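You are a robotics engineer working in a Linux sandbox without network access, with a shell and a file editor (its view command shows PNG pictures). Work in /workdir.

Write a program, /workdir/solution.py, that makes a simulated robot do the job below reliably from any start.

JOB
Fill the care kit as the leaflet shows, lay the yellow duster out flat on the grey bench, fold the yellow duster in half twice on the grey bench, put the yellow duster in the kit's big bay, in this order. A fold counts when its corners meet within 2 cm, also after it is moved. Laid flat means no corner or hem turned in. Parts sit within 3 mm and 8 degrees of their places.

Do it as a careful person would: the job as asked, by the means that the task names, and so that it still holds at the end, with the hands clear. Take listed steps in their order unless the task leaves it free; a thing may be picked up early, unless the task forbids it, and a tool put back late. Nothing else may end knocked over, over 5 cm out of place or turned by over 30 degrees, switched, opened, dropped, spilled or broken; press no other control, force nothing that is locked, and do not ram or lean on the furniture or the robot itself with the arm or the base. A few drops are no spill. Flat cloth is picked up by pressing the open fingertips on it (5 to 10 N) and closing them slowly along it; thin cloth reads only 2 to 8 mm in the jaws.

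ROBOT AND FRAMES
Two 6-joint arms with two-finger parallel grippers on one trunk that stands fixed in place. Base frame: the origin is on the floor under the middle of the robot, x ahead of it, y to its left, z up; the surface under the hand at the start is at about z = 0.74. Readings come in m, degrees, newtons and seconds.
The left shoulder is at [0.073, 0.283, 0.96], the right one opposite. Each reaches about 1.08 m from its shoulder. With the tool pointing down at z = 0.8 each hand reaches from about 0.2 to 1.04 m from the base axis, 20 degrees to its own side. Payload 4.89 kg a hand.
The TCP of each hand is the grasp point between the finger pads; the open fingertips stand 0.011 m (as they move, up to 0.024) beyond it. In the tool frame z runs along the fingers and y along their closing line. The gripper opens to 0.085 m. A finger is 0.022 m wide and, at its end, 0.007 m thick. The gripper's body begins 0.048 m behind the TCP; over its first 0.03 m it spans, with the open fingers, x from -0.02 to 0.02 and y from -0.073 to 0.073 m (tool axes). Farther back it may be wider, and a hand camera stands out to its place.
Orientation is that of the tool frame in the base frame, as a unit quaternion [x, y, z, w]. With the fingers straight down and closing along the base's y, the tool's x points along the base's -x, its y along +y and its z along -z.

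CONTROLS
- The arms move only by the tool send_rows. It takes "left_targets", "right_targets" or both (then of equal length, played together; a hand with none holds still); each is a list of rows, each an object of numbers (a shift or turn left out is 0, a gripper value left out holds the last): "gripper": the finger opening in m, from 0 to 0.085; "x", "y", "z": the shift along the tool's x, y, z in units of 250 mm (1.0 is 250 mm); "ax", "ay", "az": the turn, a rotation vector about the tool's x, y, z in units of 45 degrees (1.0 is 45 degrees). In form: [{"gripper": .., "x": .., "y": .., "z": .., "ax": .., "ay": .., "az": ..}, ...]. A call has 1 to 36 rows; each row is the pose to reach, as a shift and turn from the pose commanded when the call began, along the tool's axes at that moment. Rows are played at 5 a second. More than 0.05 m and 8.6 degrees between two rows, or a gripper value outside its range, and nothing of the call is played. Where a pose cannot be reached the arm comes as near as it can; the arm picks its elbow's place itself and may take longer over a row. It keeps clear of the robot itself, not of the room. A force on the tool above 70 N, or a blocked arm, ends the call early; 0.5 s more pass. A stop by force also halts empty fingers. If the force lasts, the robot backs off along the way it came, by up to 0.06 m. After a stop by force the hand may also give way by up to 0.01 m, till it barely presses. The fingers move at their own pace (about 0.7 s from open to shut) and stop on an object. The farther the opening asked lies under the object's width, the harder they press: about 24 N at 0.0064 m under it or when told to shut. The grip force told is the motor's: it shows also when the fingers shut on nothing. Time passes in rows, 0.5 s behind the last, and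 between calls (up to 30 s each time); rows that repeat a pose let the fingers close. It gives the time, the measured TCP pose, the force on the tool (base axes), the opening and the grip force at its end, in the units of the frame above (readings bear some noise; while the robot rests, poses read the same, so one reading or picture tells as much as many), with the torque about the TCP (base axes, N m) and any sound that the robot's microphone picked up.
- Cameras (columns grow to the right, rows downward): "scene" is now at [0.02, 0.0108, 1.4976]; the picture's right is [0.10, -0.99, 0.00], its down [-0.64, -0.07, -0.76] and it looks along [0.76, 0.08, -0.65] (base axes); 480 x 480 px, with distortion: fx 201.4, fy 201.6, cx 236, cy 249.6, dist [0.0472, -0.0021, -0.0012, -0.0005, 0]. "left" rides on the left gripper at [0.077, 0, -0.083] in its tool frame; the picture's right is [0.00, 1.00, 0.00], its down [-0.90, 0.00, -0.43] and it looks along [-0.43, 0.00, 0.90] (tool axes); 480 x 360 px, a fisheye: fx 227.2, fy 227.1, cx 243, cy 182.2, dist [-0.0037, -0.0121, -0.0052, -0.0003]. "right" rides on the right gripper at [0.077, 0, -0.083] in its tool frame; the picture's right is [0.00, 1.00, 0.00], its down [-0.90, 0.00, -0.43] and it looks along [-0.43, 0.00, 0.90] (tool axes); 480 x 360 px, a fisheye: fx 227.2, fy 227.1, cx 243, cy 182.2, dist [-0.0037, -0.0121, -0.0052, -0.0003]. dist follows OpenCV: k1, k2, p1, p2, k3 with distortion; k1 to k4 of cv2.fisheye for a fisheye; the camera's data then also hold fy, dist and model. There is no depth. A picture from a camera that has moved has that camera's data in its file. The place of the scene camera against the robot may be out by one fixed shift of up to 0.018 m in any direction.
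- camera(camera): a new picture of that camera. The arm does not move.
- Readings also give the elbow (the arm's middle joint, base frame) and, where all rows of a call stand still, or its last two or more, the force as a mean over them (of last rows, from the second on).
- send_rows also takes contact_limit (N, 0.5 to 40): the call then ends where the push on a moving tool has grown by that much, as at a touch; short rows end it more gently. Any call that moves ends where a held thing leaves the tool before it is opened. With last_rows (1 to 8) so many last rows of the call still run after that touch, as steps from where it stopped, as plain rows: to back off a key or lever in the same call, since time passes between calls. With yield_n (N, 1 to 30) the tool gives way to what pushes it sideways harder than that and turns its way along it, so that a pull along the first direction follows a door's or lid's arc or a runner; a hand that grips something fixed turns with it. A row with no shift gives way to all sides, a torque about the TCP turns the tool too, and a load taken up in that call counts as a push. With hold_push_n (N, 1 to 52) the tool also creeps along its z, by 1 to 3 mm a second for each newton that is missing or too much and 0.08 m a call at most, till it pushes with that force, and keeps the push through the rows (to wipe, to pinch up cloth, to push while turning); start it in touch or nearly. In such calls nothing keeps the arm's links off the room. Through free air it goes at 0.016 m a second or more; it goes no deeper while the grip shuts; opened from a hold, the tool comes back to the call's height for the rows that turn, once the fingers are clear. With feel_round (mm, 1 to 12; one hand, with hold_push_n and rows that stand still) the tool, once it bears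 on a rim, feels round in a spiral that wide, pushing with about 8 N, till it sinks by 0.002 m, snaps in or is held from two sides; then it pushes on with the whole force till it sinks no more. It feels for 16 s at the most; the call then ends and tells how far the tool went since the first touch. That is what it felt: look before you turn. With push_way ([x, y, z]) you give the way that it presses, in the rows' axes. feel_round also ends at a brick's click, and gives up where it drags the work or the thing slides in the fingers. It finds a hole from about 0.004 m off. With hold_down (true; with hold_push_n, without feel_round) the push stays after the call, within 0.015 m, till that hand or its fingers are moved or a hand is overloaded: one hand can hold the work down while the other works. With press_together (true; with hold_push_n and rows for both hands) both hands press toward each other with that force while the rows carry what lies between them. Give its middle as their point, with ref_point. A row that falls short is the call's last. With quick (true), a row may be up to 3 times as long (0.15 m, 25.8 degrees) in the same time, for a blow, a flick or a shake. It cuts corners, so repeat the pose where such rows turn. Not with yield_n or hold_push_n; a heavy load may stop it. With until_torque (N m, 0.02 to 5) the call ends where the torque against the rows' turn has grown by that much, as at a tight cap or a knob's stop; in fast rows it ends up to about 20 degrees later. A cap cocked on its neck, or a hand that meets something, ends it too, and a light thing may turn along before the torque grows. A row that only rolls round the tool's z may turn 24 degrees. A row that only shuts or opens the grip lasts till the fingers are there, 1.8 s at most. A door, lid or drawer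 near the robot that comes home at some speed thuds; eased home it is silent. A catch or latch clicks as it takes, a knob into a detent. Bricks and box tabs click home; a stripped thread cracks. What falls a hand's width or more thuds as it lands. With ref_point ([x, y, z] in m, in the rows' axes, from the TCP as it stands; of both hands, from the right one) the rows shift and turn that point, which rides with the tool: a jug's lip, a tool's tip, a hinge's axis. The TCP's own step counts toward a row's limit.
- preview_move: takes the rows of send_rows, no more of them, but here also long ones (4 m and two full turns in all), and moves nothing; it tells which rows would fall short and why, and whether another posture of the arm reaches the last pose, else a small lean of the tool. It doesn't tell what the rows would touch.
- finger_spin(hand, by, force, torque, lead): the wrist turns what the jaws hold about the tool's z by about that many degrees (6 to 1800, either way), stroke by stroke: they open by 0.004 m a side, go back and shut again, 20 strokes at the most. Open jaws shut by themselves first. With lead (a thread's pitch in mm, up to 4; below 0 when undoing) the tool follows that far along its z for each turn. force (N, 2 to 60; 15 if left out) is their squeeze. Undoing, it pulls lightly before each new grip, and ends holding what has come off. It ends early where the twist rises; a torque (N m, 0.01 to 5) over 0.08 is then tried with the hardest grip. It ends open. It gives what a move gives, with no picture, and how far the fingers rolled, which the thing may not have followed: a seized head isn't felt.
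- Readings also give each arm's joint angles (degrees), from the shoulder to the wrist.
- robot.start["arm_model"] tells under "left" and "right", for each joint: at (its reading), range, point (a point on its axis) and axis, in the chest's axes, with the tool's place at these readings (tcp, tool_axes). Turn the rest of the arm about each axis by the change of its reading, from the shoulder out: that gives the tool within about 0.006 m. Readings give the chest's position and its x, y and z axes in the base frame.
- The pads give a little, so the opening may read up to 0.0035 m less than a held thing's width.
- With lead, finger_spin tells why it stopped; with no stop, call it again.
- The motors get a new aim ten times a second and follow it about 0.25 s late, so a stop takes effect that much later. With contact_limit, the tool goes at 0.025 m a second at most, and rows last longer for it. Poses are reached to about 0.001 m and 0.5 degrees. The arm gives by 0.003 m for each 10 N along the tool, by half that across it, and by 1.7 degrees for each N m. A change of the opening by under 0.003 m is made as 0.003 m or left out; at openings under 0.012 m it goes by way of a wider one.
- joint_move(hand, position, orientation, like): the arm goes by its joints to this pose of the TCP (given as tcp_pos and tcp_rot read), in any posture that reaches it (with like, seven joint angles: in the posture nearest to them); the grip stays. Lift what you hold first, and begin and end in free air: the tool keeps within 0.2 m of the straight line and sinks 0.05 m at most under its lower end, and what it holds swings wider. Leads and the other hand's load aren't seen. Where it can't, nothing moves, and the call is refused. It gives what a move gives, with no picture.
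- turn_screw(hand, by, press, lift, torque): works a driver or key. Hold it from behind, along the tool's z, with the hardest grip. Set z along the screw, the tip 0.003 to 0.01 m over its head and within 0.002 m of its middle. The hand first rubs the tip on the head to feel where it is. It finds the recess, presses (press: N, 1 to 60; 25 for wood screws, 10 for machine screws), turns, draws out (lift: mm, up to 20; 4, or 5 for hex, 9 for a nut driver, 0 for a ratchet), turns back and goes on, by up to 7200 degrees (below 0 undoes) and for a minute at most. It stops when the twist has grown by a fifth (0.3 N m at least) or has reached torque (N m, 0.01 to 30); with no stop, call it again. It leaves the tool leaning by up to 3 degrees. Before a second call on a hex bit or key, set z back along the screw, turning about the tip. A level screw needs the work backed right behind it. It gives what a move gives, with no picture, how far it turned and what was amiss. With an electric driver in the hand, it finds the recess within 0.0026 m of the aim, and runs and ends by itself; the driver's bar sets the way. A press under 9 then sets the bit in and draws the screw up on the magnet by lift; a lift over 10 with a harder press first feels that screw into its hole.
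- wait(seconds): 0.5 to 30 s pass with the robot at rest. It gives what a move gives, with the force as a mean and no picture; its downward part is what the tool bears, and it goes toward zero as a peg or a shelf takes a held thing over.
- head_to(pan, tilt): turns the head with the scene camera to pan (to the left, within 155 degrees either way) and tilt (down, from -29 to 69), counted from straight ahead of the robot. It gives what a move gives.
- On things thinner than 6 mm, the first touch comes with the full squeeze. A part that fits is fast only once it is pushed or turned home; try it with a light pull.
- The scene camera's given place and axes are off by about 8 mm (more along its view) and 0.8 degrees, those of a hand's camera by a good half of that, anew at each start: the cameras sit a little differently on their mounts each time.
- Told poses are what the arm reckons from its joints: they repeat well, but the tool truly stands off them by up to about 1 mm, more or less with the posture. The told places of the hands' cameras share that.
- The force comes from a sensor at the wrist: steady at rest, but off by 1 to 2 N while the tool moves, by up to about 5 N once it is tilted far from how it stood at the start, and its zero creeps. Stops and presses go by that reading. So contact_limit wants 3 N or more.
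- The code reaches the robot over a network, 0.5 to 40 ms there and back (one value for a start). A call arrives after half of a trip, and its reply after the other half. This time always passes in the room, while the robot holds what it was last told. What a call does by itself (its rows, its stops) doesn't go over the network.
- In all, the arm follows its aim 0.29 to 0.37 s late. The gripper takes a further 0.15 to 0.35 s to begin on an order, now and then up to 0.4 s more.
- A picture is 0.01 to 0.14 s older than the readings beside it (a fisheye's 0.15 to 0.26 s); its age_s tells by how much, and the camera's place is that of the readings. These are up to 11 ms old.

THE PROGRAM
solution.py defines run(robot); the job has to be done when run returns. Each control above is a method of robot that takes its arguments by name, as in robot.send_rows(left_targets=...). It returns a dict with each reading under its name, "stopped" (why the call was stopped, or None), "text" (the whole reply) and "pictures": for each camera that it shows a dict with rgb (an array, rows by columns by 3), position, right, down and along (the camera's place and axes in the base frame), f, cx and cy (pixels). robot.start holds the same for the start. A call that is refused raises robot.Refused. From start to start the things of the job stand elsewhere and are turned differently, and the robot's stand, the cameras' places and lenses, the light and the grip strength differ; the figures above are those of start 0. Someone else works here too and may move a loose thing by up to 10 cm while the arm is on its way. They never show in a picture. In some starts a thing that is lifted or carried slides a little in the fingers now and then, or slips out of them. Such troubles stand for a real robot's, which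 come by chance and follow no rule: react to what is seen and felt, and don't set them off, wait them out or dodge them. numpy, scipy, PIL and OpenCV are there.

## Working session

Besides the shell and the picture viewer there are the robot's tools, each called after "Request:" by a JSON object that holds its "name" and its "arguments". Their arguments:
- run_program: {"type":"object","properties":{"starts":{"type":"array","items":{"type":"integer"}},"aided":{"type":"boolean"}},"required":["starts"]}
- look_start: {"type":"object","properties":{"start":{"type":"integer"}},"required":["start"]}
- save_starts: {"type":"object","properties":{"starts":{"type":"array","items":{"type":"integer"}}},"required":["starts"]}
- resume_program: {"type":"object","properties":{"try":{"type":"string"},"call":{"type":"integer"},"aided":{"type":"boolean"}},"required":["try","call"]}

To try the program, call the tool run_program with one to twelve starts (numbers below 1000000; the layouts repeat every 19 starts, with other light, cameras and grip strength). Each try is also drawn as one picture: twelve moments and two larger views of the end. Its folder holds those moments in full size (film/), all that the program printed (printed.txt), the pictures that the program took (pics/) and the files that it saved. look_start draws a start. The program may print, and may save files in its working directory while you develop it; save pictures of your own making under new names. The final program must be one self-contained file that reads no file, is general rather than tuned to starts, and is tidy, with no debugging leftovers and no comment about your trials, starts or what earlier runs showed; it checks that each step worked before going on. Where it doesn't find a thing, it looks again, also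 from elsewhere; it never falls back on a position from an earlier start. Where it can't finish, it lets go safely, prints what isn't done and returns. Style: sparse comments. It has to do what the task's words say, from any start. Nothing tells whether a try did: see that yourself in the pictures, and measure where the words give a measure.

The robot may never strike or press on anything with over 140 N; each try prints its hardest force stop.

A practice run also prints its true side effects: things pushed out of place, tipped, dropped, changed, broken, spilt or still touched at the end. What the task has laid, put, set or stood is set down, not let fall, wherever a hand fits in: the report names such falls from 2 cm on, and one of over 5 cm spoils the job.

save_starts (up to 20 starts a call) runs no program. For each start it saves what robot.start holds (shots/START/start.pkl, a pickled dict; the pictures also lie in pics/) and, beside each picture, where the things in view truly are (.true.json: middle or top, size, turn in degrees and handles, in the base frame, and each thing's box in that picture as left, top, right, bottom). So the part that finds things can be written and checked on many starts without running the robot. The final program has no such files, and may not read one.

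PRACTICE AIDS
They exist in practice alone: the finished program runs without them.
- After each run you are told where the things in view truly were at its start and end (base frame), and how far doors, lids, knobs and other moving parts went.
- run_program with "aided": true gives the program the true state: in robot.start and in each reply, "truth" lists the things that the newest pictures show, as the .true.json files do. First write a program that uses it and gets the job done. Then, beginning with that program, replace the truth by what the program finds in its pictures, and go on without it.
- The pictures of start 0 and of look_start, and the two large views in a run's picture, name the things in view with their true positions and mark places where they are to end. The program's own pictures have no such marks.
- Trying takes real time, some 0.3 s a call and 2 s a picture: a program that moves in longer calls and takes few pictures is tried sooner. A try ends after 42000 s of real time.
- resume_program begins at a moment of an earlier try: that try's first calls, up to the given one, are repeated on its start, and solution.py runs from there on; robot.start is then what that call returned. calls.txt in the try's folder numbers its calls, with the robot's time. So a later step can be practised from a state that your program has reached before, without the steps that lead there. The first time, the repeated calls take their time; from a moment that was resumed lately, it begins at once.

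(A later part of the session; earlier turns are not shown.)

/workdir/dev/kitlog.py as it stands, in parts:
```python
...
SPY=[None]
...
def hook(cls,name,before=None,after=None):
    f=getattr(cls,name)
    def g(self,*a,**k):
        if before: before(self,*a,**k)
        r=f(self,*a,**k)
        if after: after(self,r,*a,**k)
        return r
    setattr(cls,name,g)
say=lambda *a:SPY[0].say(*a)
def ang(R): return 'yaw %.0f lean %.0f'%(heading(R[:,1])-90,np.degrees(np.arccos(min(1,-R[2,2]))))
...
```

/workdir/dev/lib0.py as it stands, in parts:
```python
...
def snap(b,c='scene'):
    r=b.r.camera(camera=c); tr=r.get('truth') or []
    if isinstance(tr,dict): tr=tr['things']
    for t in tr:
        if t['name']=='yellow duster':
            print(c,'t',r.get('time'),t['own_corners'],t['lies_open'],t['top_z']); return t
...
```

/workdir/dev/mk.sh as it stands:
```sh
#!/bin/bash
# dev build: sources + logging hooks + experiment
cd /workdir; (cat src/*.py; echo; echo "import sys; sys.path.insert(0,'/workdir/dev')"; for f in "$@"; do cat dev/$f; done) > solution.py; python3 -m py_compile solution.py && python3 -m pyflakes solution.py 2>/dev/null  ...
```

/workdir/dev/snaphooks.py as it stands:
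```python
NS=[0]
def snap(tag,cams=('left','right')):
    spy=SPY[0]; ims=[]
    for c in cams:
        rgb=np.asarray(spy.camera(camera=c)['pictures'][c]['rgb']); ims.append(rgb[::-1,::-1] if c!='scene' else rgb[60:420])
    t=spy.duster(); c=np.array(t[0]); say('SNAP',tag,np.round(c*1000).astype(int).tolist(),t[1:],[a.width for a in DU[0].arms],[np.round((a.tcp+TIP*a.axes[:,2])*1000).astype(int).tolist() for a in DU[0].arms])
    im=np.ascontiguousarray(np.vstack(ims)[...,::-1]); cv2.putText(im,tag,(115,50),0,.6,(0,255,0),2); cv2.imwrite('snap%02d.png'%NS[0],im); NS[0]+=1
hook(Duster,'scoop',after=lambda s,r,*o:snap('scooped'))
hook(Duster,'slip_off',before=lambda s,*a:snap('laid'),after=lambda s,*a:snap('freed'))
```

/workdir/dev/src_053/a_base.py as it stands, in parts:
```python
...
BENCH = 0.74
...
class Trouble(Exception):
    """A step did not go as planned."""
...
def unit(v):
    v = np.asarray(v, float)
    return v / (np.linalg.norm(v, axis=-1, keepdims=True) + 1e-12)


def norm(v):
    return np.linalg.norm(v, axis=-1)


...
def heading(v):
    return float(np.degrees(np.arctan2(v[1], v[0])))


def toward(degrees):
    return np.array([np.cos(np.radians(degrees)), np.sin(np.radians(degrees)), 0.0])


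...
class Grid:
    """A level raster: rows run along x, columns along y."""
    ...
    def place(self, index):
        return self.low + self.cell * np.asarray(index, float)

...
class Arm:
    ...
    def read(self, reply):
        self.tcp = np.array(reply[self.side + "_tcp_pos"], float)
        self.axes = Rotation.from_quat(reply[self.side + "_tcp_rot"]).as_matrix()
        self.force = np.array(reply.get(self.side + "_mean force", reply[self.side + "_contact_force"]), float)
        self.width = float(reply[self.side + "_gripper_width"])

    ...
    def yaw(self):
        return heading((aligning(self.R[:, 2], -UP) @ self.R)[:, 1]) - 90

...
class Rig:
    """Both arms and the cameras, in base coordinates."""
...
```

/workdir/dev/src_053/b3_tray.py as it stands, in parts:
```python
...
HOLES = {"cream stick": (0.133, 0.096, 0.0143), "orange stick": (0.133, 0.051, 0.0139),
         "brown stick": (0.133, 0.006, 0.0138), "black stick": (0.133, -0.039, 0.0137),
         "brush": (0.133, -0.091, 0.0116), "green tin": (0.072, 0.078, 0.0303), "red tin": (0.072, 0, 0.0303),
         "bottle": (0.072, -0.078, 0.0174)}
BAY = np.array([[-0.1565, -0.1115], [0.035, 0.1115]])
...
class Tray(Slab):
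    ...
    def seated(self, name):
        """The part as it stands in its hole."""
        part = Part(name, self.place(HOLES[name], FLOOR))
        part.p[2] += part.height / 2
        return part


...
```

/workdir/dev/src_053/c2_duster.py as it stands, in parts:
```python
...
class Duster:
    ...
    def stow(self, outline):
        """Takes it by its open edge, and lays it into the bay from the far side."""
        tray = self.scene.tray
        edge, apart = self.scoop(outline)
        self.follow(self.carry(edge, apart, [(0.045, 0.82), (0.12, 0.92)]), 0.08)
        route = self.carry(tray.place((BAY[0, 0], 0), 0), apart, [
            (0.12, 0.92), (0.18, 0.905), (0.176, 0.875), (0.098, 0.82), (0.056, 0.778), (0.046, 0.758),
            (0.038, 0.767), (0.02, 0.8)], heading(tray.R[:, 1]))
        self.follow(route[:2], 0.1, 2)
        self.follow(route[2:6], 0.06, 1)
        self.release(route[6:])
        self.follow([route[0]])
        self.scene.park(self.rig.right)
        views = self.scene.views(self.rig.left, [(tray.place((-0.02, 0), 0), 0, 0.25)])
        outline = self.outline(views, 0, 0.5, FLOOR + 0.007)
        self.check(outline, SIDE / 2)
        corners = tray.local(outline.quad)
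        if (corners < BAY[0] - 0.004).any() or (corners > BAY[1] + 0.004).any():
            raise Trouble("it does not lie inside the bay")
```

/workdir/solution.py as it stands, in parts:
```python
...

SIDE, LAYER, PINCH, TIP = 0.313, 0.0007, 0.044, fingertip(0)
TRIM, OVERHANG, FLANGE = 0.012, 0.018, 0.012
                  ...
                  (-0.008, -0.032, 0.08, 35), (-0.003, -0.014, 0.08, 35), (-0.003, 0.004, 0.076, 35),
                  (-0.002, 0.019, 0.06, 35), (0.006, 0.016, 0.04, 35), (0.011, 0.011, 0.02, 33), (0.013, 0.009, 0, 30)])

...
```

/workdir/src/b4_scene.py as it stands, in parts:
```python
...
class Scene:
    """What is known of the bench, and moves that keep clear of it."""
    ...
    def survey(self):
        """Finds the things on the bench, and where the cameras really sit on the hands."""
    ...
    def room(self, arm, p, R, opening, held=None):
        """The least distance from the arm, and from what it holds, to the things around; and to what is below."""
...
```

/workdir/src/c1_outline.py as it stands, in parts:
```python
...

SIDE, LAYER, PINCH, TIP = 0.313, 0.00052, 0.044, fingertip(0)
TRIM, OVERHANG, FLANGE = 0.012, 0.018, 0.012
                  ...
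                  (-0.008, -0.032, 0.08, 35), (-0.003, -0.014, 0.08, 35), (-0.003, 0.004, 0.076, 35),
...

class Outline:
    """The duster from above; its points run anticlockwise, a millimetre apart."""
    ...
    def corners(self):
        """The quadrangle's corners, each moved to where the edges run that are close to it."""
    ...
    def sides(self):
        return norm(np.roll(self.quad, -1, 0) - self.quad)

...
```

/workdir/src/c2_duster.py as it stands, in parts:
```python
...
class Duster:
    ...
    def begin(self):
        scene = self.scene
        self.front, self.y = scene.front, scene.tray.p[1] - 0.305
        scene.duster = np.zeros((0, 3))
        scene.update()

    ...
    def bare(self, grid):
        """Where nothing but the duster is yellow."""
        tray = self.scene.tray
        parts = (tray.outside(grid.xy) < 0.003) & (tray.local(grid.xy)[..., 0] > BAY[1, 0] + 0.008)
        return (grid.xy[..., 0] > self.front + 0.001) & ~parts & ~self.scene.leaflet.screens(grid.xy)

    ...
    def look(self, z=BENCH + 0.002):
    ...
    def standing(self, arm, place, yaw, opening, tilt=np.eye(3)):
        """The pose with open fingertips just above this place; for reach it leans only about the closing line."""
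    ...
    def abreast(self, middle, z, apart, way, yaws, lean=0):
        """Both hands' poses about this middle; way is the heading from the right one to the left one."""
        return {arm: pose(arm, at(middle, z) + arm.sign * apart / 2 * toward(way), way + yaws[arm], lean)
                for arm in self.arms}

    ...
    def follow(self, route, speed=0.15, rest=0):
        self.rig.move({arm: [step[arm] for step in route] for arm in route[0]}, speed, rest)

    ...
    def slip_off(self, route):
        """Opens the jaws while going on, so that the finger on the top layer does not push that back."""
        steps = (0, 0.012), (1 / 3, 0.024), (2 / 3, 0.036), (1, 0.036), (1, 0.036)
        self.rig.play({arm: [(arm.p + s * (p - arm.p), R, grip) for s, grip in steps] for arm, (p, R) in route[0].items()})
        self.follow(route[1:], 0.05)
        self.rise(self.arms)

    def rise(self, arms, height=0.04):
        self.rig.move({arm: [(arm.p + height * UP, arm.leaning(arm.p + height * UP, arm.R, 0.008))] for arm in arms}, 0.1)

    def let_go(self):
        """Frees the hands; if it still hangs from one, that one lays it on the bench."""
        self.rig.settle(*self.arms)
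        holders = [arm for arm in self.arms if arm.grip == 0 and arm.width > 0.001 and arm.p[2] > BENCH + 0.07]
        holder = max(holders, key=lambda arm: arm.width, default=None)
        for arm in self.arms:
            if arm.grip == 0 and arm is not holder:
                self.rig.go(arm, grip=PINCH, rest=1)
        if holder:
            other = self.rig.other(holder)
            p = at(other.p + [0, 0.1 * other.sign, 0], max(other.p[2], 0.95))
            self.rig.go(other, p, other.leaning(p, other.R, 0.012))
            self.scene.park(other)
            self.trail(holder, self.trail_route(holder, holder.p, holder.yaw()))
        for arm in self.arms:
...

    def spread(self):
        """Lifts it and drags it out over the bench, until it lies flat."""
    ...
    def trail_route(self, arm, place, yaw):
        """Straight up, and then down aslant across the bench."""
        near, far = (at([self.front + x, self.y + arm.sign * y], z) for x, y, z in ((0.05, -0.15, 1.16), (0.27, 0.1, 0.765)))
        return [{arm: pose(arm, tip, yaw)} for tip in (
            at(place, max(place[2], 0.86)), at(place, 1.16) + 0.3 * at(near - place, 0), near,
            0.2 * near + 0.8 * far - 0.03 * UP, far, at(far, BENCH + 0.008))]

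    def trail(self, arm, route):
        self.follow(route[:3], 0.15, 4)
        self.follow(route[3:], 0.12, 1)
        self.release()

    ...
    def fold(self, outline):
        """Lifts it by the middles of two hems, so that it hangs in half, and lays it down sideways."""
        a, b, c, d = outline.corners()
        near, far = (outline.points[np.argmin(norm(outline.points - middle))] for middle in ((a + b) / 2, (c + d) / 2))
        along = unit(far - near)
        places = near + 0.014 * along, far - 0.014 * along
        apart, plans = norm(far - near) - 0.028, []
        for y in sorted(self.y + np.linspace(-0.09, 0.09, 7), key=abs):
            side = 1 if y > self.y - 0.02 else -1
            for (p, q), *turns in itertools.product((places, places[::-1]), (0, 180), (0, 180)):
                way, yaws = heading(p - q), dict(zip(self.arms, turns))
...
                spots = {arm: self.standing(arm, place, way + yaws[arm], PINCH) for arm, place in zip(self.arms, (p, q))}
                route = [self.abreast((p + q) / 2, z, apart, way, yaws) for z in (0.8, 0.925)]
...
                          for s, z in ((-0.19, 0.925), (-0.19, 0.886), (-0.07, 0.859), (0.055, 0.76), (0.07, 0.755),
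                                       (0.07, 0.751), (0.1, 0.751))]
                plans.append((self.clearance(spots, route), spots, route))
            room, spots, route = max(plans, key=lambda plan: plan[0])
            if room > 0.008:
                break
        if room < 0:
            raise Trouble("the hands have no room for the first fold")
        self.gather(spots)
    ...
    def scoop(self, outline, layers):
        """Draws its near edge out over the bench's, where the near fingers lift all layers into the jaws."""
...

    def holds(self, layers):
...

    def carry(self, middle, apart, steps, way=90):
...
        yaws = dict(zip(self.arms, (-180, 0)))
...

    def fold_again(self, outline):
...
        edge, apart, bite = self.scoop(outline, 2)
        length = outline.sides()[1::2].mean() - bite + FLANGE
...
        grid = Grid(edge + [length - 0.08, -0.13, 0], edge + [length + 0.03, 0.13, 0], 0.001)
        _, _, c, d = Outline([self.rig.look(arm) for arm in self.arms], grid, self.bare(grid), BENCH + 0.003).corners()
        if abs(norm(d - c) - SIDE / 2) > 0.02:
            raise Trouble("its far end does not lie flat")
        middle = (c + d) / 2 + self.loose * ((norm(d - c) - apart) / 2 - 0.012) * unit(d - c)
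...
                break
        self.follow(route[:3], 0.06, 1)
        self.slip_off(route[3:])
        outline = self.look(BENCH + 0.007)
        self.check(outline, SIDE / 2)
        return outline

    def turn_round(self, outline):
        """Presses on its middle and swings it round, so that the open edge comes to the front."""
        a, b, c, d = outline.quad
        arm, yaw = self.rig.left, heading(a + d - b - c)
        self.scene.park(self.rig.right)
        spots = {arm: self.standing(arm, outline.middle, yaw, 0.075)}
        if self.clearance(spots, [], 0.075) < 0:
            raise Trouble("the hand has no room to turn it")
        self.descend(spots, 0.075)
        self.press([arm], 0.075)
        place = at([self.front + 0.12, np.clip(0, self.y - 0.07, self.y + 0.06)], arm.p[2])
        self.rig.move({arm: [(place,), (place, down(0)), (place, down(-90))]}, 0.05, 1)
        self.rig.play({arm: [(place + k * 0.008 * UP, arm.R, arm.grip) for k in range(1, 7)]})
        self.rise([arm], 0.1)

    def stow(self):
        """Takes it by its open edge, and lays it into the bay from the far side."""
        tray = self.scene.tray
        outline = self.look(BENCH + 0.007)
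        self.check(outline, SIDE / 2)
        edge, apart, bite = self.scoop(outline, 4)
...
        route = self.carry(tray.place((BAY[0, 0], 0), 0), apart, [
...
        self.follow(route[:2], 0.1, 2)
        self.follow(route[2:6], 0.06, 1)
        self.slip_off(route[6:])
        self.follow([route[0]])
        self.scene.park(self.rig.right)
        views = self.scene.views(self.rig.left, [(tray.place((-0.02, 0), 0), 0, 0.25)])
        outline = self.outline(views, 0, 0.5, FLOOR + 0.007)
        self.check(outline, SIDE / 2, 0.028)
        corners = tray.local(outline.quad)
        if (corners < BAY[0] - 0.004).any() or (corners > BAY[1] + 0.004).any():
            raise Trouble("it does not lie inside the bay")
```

```bash
cd /workdir && python3 - <<'EOF'
p='src/c1_outline.py'; s=open(p).read()
s=s.replace("(-0.002, 0.019, 0.06, 35), (0.006, 0.016, 0.04, 35), (0.011, 0.011, 0.02, 33), (0.013, 0.009, 0, 30)])","(-0.003, 0.017, 0.058, 35), (0.003, 0.014, 0.038, 33), (0.007, 0.009, 0.019, 30), (0.009, 0.007, 0, 28)])")
open(p,'w').write(s)
p='src/c2_duster.py'; s=open(p).read()
a=s.index("    def holds(self, layers):"); b=s.index("    def turn_round(")
s=s[:a]+'''    def holds(self, layers):
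        return min(arm.width for arm in self.arms) > 0.0008 + layers * LAYER

    def carry(self, middle, apart, steps, way=90):
        """The route of both hands with a scooped edge; the steps are (ahead of this middle, height, lean)."""
        yaws = dict(zip(self.arms, (-180, 0)))
        return [self.abreast(middle + ahead * toward(way - 90), z, apart, way, yaws, lean) for ahead, z, lean in steps]

    def fold_again(self, outline):
        """Takes the near end over to the far one; the hands lean there, since a sharp bend would leave it standing."""
        edge, apart, bite = self.scoop(outline, 2)
        length = outline.sides()[1::2].mean() - bite + FLANGE
        self.follow(self.carry(edge, apart, [(0.05, 0.8, 0), (0.14, 0.855, 0)]), 0.08, 2)
        grid = Grid(edge + [length - 0.08, -0.13, 0], edge + [length + 0.03, 0.13, 0], 0.001)
        _, _, c, d = Outline([self.rig.look(arm) for arm in self.arms], grid, self.bare(grid), BENCH + 0.003).corners()
        if abs(norm(d - c) - SIDE / 2) > 0.02:
            raise Trouble("its far end does not lie flat")
        middle = (c + d) / 2 + self.loose * ((norm(d - c) - apart) / 2 - 0.012) * unit(d - c)
        for lean in 25, 18, 10, 0:
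            steps = [(-0.036, 0.8), (-0.007, 0.773), (-0.004, 0.765), (0.017, 0.767), (0.04, 0.771)]
            route = self.carry(middle, apart, [(ahead - bite, z, lean) for ahead, z in steps], heading(d - c))
            if min(self.scene.room(arm, *route[-1][arm], 0.036)[0] for arm in self.arms) > 0.008:
                break
        self.follow(route[:3], 0.06, 1)
        self.slip_off(route[3:])
        outline = self.look(BENCH + 0.007)
        self.check(outline, SIDE / 2)
        return outline

'''+s[b:]
a=s.index("        self.follow(self.carry(edge, apart, [(0.045, 0.82)"); b=s.index("        self.follow(route[:2], 0.1, 2)")
s=s[:a]+'''        self.follow(self.carry(edge, apart, [(0.045, 0.82, 0), (0.12, 0.92, 0)]), 0.08)
        route = self.carry(tray.place((BAY[0, 0], 0), 0), apart, [
            (0.12, 0.92, 0), (0.18, 0.905, 0), (0.176, 0.9 - bite, 0), (0.075 + bite, 0.82, -12), (0.036 + bite, 0.782, -25),
            (0.026 + bite, 0.769, -25), (0.005 + bite, 0.774, -25), (0.015, 0.787, -25)], heading(tray.R[:, 1]))
'''+s[b:]
s=s.replace('''                way, yaws = heading(p - q), dict(zip(self.arms, turns))
                spots = {arm: self.standing(arm, place, way + yaws[arm], PINCH) for arm, place in zip(self.arms, (p, q))}
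                route = [self.abreast((p + q) / 2, z, apart, way, yaws) for z in (0.8, 0.925)]
                route += [self.abreast([self.front + 0.175, y + side * s], z, apart, 180 * (abs(way) > 90), yaws)
''','''                way, yaws = heading(p - q), dict(zip(self.arms, turns))
                swung = 180 * (abs(way) > 90)
                # The half that comes to lie on top takes the shorter way, and so gets a little less.
                p, q = np.array([p, q]) - side * 0.003 * toward(way - swung + 90)
                spots = {arm: self.standing(arm, place, way + yaws[arm], PINCH) for arm, place in zip(self.arms, (p, q))}
                route = [self.abreast((p + q) / 2, z, apart, way, yaws) for z in (0.8, 0.925)]
                route += [self.abreast([self.front + 0.175, y + side * s], z, apart, swung, yaws)
''')
s=s.replace('''            self.trail(holder, self.trail_route(holder, holder.p, holder.yaw()))
''','''            self.trail(holder, self.trail_route(holder, holder.p, holder.yaw()))
        for arm in self.arms:
            if arm.p[2] < BENCH + 0.06:
                self.rise([arm], 0.06)
''')
open(p,'w').write(s)
p='src/c1_outline.py'; s=open(p).read()
s=s.replace("0.313, 0.0007,","0.313, 0.00052,")
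open(p,'w').write(s)
EOF
cat > dev/exp31.py <<'EOF'
@quiet
def run(robot):
    spy=SPY[0]=Spy(robot); rig=Rig(spy); scene=Scene(rig); scene.survey()
    scene.parts={n:scene.tray.seated(n) for n in HOLES}
    d=Duster(scene); ck=d.check; d.begin(); h=d.holds
    def check(*a):
        try: ck(*a)
        except Trouble as t: say('CHECK FAILS',t)
    def holds(l):
        r=h(l)
        if not r: snap('missed')
        return r
    d.check=check; d.holds=holds
    hook(Duster,'slip_off',before=lambda s,*a:say('lean',[ang(a.R) for a in s.arms]))
    try: d.turn_round(d.fold_again(d.fold(d.spread()))); d.stow(); say('ALL DONE')
    except Trouble as t:
        say('FAILED',t); d.let_go()
EOF
cat src/b4_scene.py
```

```text
# ---------------------------------------------------------------- the scene

class Scene:
    """What is known of the bench, and moves that keep clear of it."""

    def __init__(self, rig):
        self.rig, self.parts = rig, {}
        self.duster = np.zeros((0, 3))
        self.tray = self.board = self.leaflet = None

    def survey(self):
        """Finds the things on the bench, and where the cameras really sit on the hands."""
        for x, y, demand in (0.56, 0.3, 0.62), (0.68, 0.34, 0.55), (0.5, 0.36, 0.48), (0.62, 0.2, 0.4):
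            high = {arm: at([x, arm.sign * y], 1.07) for arm in self.rig.arms}
            self.rig.move({arm: [(at(arm.p, max(arm.p[2], 1.06)),), (p, arm.leaning(p, down()), OPEN)]
                           for arm, p in high.items()}, rest=2)
            try:
                return self.find_things(*map(self.rig.look, self.rig.arms), demand)
            except Trouble as trouble:
                print("survey:", trouble)
        raise Lost("the things on the bench could not be made out")

    def calibrate(self, arm, slab, views, demand):
        fit([slab], views, reaches=np.geomspace(0.01, 0.001, 10), mount=arm.mount)
        if slab.sharp < demand:
            arm.mount[:] = 0
            raise Trouble("the %s camera's views do not agree" % arm.side)

    def find_things(self, left_view, right_view, demand):
        left, right = self.rig.arms
        views = [left_view, right_view]
        self.tray = Tray.find([left_view], Grid([0.3, -0.2], [1.2, 0.8], 0.004))
        if self.tray is None or self.tray.sharp < 0.45:
            raise Trouble("the tray is not in sight")
        beside = Grid([0.3, -0.8], [1.2, self.tray.p[1] - 0.3], 0.004)
        self.board = Board.find([right_view], beside)
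        if self.board is None or self.board.sharp < 0.3:
            raise Trouble("the parts board is not in sight")
        self.front, self.end = bench_edges(views, self.tray)
        behind = Grid([self.front + 0.25, -0.6], [self.front + 0.75, 0.7], 0.004)
        self.leaflet = Leaflet.find(views, behind)
        left.parked = at([0.42, min(0.5, self.end - 0.2)], 1.02), down()
        self.update()

        holes = self.tray.place((0.06, 0), BENCH)
        of_tray = self.views(left, [(holes - [0.06, 0, 0], 0, 0.27), (holes, 75, 0.14), (holes, -75, 0.14),
                                    (holes + [0.03, 0, 0], 0, 0.14)])
        self.calibrate(left, self.tray, [left_view, *of_tray], demand + 0.08)
        self.park(left)
        of_parts = self.views(right, [(self.board.p + [x, y, 0], yaw, height) for x, y, yaw, height in (
            (-0.06, 0, 0, 0.26), (0, -0.03, 80, 0.21), (0, 0.03, -80, 0.21), (0.1, -0.02, 0, 0.22))])
        self.calibrate(right, self.board, [right_view, *of_parts], demand)
        around = Grid([self.front - 0.03, self.board.p[1] - 0.3], self.board.p + 0.33, 0.003)
        found = sum((search(name, of_parts, around) for name in HOLES), [])
        for part in sorted(found, key=lambda part: -part.mark):
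            if part.mark > SURE and part.name not in self.parts and all(
                    norm(part.p - other.p) > 0.02 for other in self.parts.values()):
                self.parts[part.name] = part
        for part in self.parts.values():
            self.seat(part)
        fit([self.board, *self.parts.values()], of_parts, reaches=(0.002, 0.001, 0.001), mount=right.mount)
        views += of_tray + of_parts
        self.front, self.end = bench_edges(views, self.tray)
        self.leaflet = Leaflet.find(views, behind)
        self.chart_duster(views)

    def chart_duster(self, views):
        grid = Grid([self.front, -0.7], [self.front + 0.55, 0.7], 0.005)
        yellow, seen = grid.mosaic(views, [view.yellow() for view in views], BENCH + 0.01)
        mask = (yellow > 0.5) & (self.tray.outside(grid.xy) > 0.005) & (self.leaflet.outside(grid.xy) > 0.01)
        for part in self.parts.values():
            mask &= norm(grid.xy - part.p[:2]) > 0.04
        mask = cv2.morphologyEx(mask.astype(np.uint8), cv2.MORPH_OPEN, np.ones((5, 5)))
        height = np.minimum(0.03 + 2 * grid.cell * cv2.distanceTransform(mask, cv2.DIST_L2, 3), 0.08)
        cells = (mask > 0) & (np.indices(mask.shape) % 2 == 0).all(0)
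        self.duster = np.vstack([np.column_stack([grid.xy[cells], BENCH + s * height[cells]]) for s in (0.4, 1)])
        self.update()

    def update(self, without=None):
        """Gathers points on all that the hands have to keep clear of."""
        skins = [part.skin(0.007)[0] for part in self.others(without)]
        self.cloud = np.vstack([self.duster, self.leaflet.skin(), *skins])

    def others(self, name):
        return [part for part in self.parts.values() if part.name != name]

    def level(self, points):
        """The height of what carries things at these places."""
        z = np.where(np.asarray(points)[..., 0] < self.front - 0.01, 0, BENCH)
        z = np.where(self.board.solid(points), Board.top, z)
        z = np.where(self.tray.outside(points) == 0, FLOOR, z)
        return np.where(self.tray.solid(points), Tray.top, z)

    def seat(self, part):
        """Holds a part that rests on one level to that level in further fits."""
        rims = part.rims()
        levels = self.level(rims)
        sink = rims[:, 2].min() - levels.max()
        if np.ptp(levels) == 0 and abs(sink) < 0.005 and (abs(part.axis[2]) > 0.99 or abs(part.axis[2]) < 0.1):
            if abs(part.axis[2]) > 0.99:
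                part.R = frame(np.sign(part.axis[2]) * UP)
                part.allow(0.02, 0.0003, 0.002)
            part.p[2] -= part.rims()[:, 2].min() - levels.max()

    def walls(self, centres, radii):
        """How far these balls stay from the wall at the bench's left end, its lamp, and the shelf over the back."""
        shelf = norm(np.maximum([self.front + 0.43, 1.28] - centres[:, ::2], 0))
        lamp = norm(np.maximum((centres - [self.front + 0.16, self.end - 0.04, 1.06]) * [1, -1, 1], 0))
        return (np.min([self.end + 0.03 - centres[:, 1], shelf, lamp], 0) - radii).min()

    def headroom(self, p, R, *openings):
        """How far the gripper stays above the bench, the board and the tray."""
        middles, sizes = (np.vstack(v) for v in zip(*map(hand_boxes, openings)))
        points = p + (middles[:, None] + sizes[:, None] * CORNERS).reshape(-1, 3) @ R.T
        return (points[:, 2] - self.level(points)).min()

    def room(self, arm, p, R, opening, held=None):
        """The least distance from the arm, and from what it holds, to the things around; and to what is below."""
        middles, sizes = hand_boxes(opening)
        near = self.cloud[norm(self.cloud - p + 0.08 * R[:, 2]) < 0.23]
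        gaps = [0.1, norm(np.maximum(abs(((near - p) @ R)[:, None] - middles) - sizes, 0)).min(initial=1)]
        centres, radii = arm.balls(p, R)
        gaps.append(self.walls(centres, radii))
        centres, radii = centres[18:54], radii[18:54]
        gaps.append((norm(self.cloud[self.cloud[:, 2] > 0.85][::3, None] - centres) - radii).min(initial=1))
        below = [self.headroom(p, R, opening), (centres[:, 2] - radii).min() - Tray.top]
        if held:
            gaps.append(held.distance(near).min(initial=1))
            below.append((held.rims()[:, 2] - self.level(held.rims())).min())
        return min(gaps), min(below)

    def travel(self, arm, p, R, opening=None, held=None, rest=2):
        """Goes to this pose on the free level that asks for the least way up or down."""
        wide = max(arm.grip, opening or 0) if held is None else 2 * held.radius
        far = norm((p - arm.p)[:2]) > 0.1
        levels = max(arm.p[2], p[2]) + 0.012 * np.arange(-20, 25)
        for z in sorted(levels[levels > BENCH], key=lambda z: abs(z - arm.p[2]) + abs(z - p[2]) - 0.1 * z):
            ends = [(at(q, z), arm.leaning(at(q, z), S, 0.012)) for q, S in ((arm.p, arm.R), (p, R))]
            angle, pose = arm.between(*ends)
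            poses = [pose(s) for s in np.linspace(0, 1, 2 + int(max(norm(p - arm.p) / 0.02, angle / 10)))]
            carried = [held and held.moved(q + S @ arm.R.T @ (held.p - arm.p) - held.p, S @ arm.R.T) for q, S in poses]
            rooms = (self.room(arm, *pose, wide, part) for pose, part in zip(poses, carried))
            if all(around > 0.012 and below > (0.075 if far else 0.012) for around, below in rooms):
                break
        else:
            raise Trouble("the %s hand has no free way" % arm.side)
        poses.append((p, R))
        if p is not arm.parked[0] and min(self.rig.gap({arm: pose}) for pose in poses) < 0.12:
            self.park(self.rig.other(arm))
        if min(self.rig.gap({arm: pose}) for pose in poses) < min(0.03, self.rig.gap({}) - 0.005):
            raise Trouble("the arms are in each other's way")
        self.rig.move({arm: [ends[0], (*ends[1], opening), (p, R)]}, speed=0.13 if held else 0.22, rest=rest)

    def park(self, arm):
        """Takes the arm off to its own side."""
        if norm(arm.p - arm.parked[0]) > 0.02:
            top = at(arm.p, max(arm.p[2], 0.92))
            self.rig.go(arm, top, arm.leaning(top, arm.R, 0.012))
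            self.travel(arm, *arm.parked, rest=0)

    def views(self, arm, wishes):
        """Pictures from above these places (place, yaw, height of the hand), as far as the hand can get there."""
        views = []
        for xy, yaw, height in wishes:
            for back in np.arange(0, 0.3, 0.02):
                p = at(xy[:2] - back * unit(xy - arm.base)[:2], BENCH + height)
                R = arm.leaning(p, down(yaw))
                if self.rig.allows(arm, p, R) and R[2, 2] < -0.8 and min(self.room(arm, p, R, OPEN)) > 0.02:
                    self.travel(arm, p, R, OPEN)
                    views.append(self.rig.look(arm))
                    break
        if not views:
            raise Trouble("the %s hand cannot get a view" % arm.side)
        return views

    def nearest(self, xy):
        return min(self.rig.arms, key=lambda arm: norm(arm.base[:2] - xy[:2]))
```

```bash
cd /workdir && dev/mk.sh kitlog.py clothlog.py snaphooks.py exp31.py
```

```text
(no output)
```

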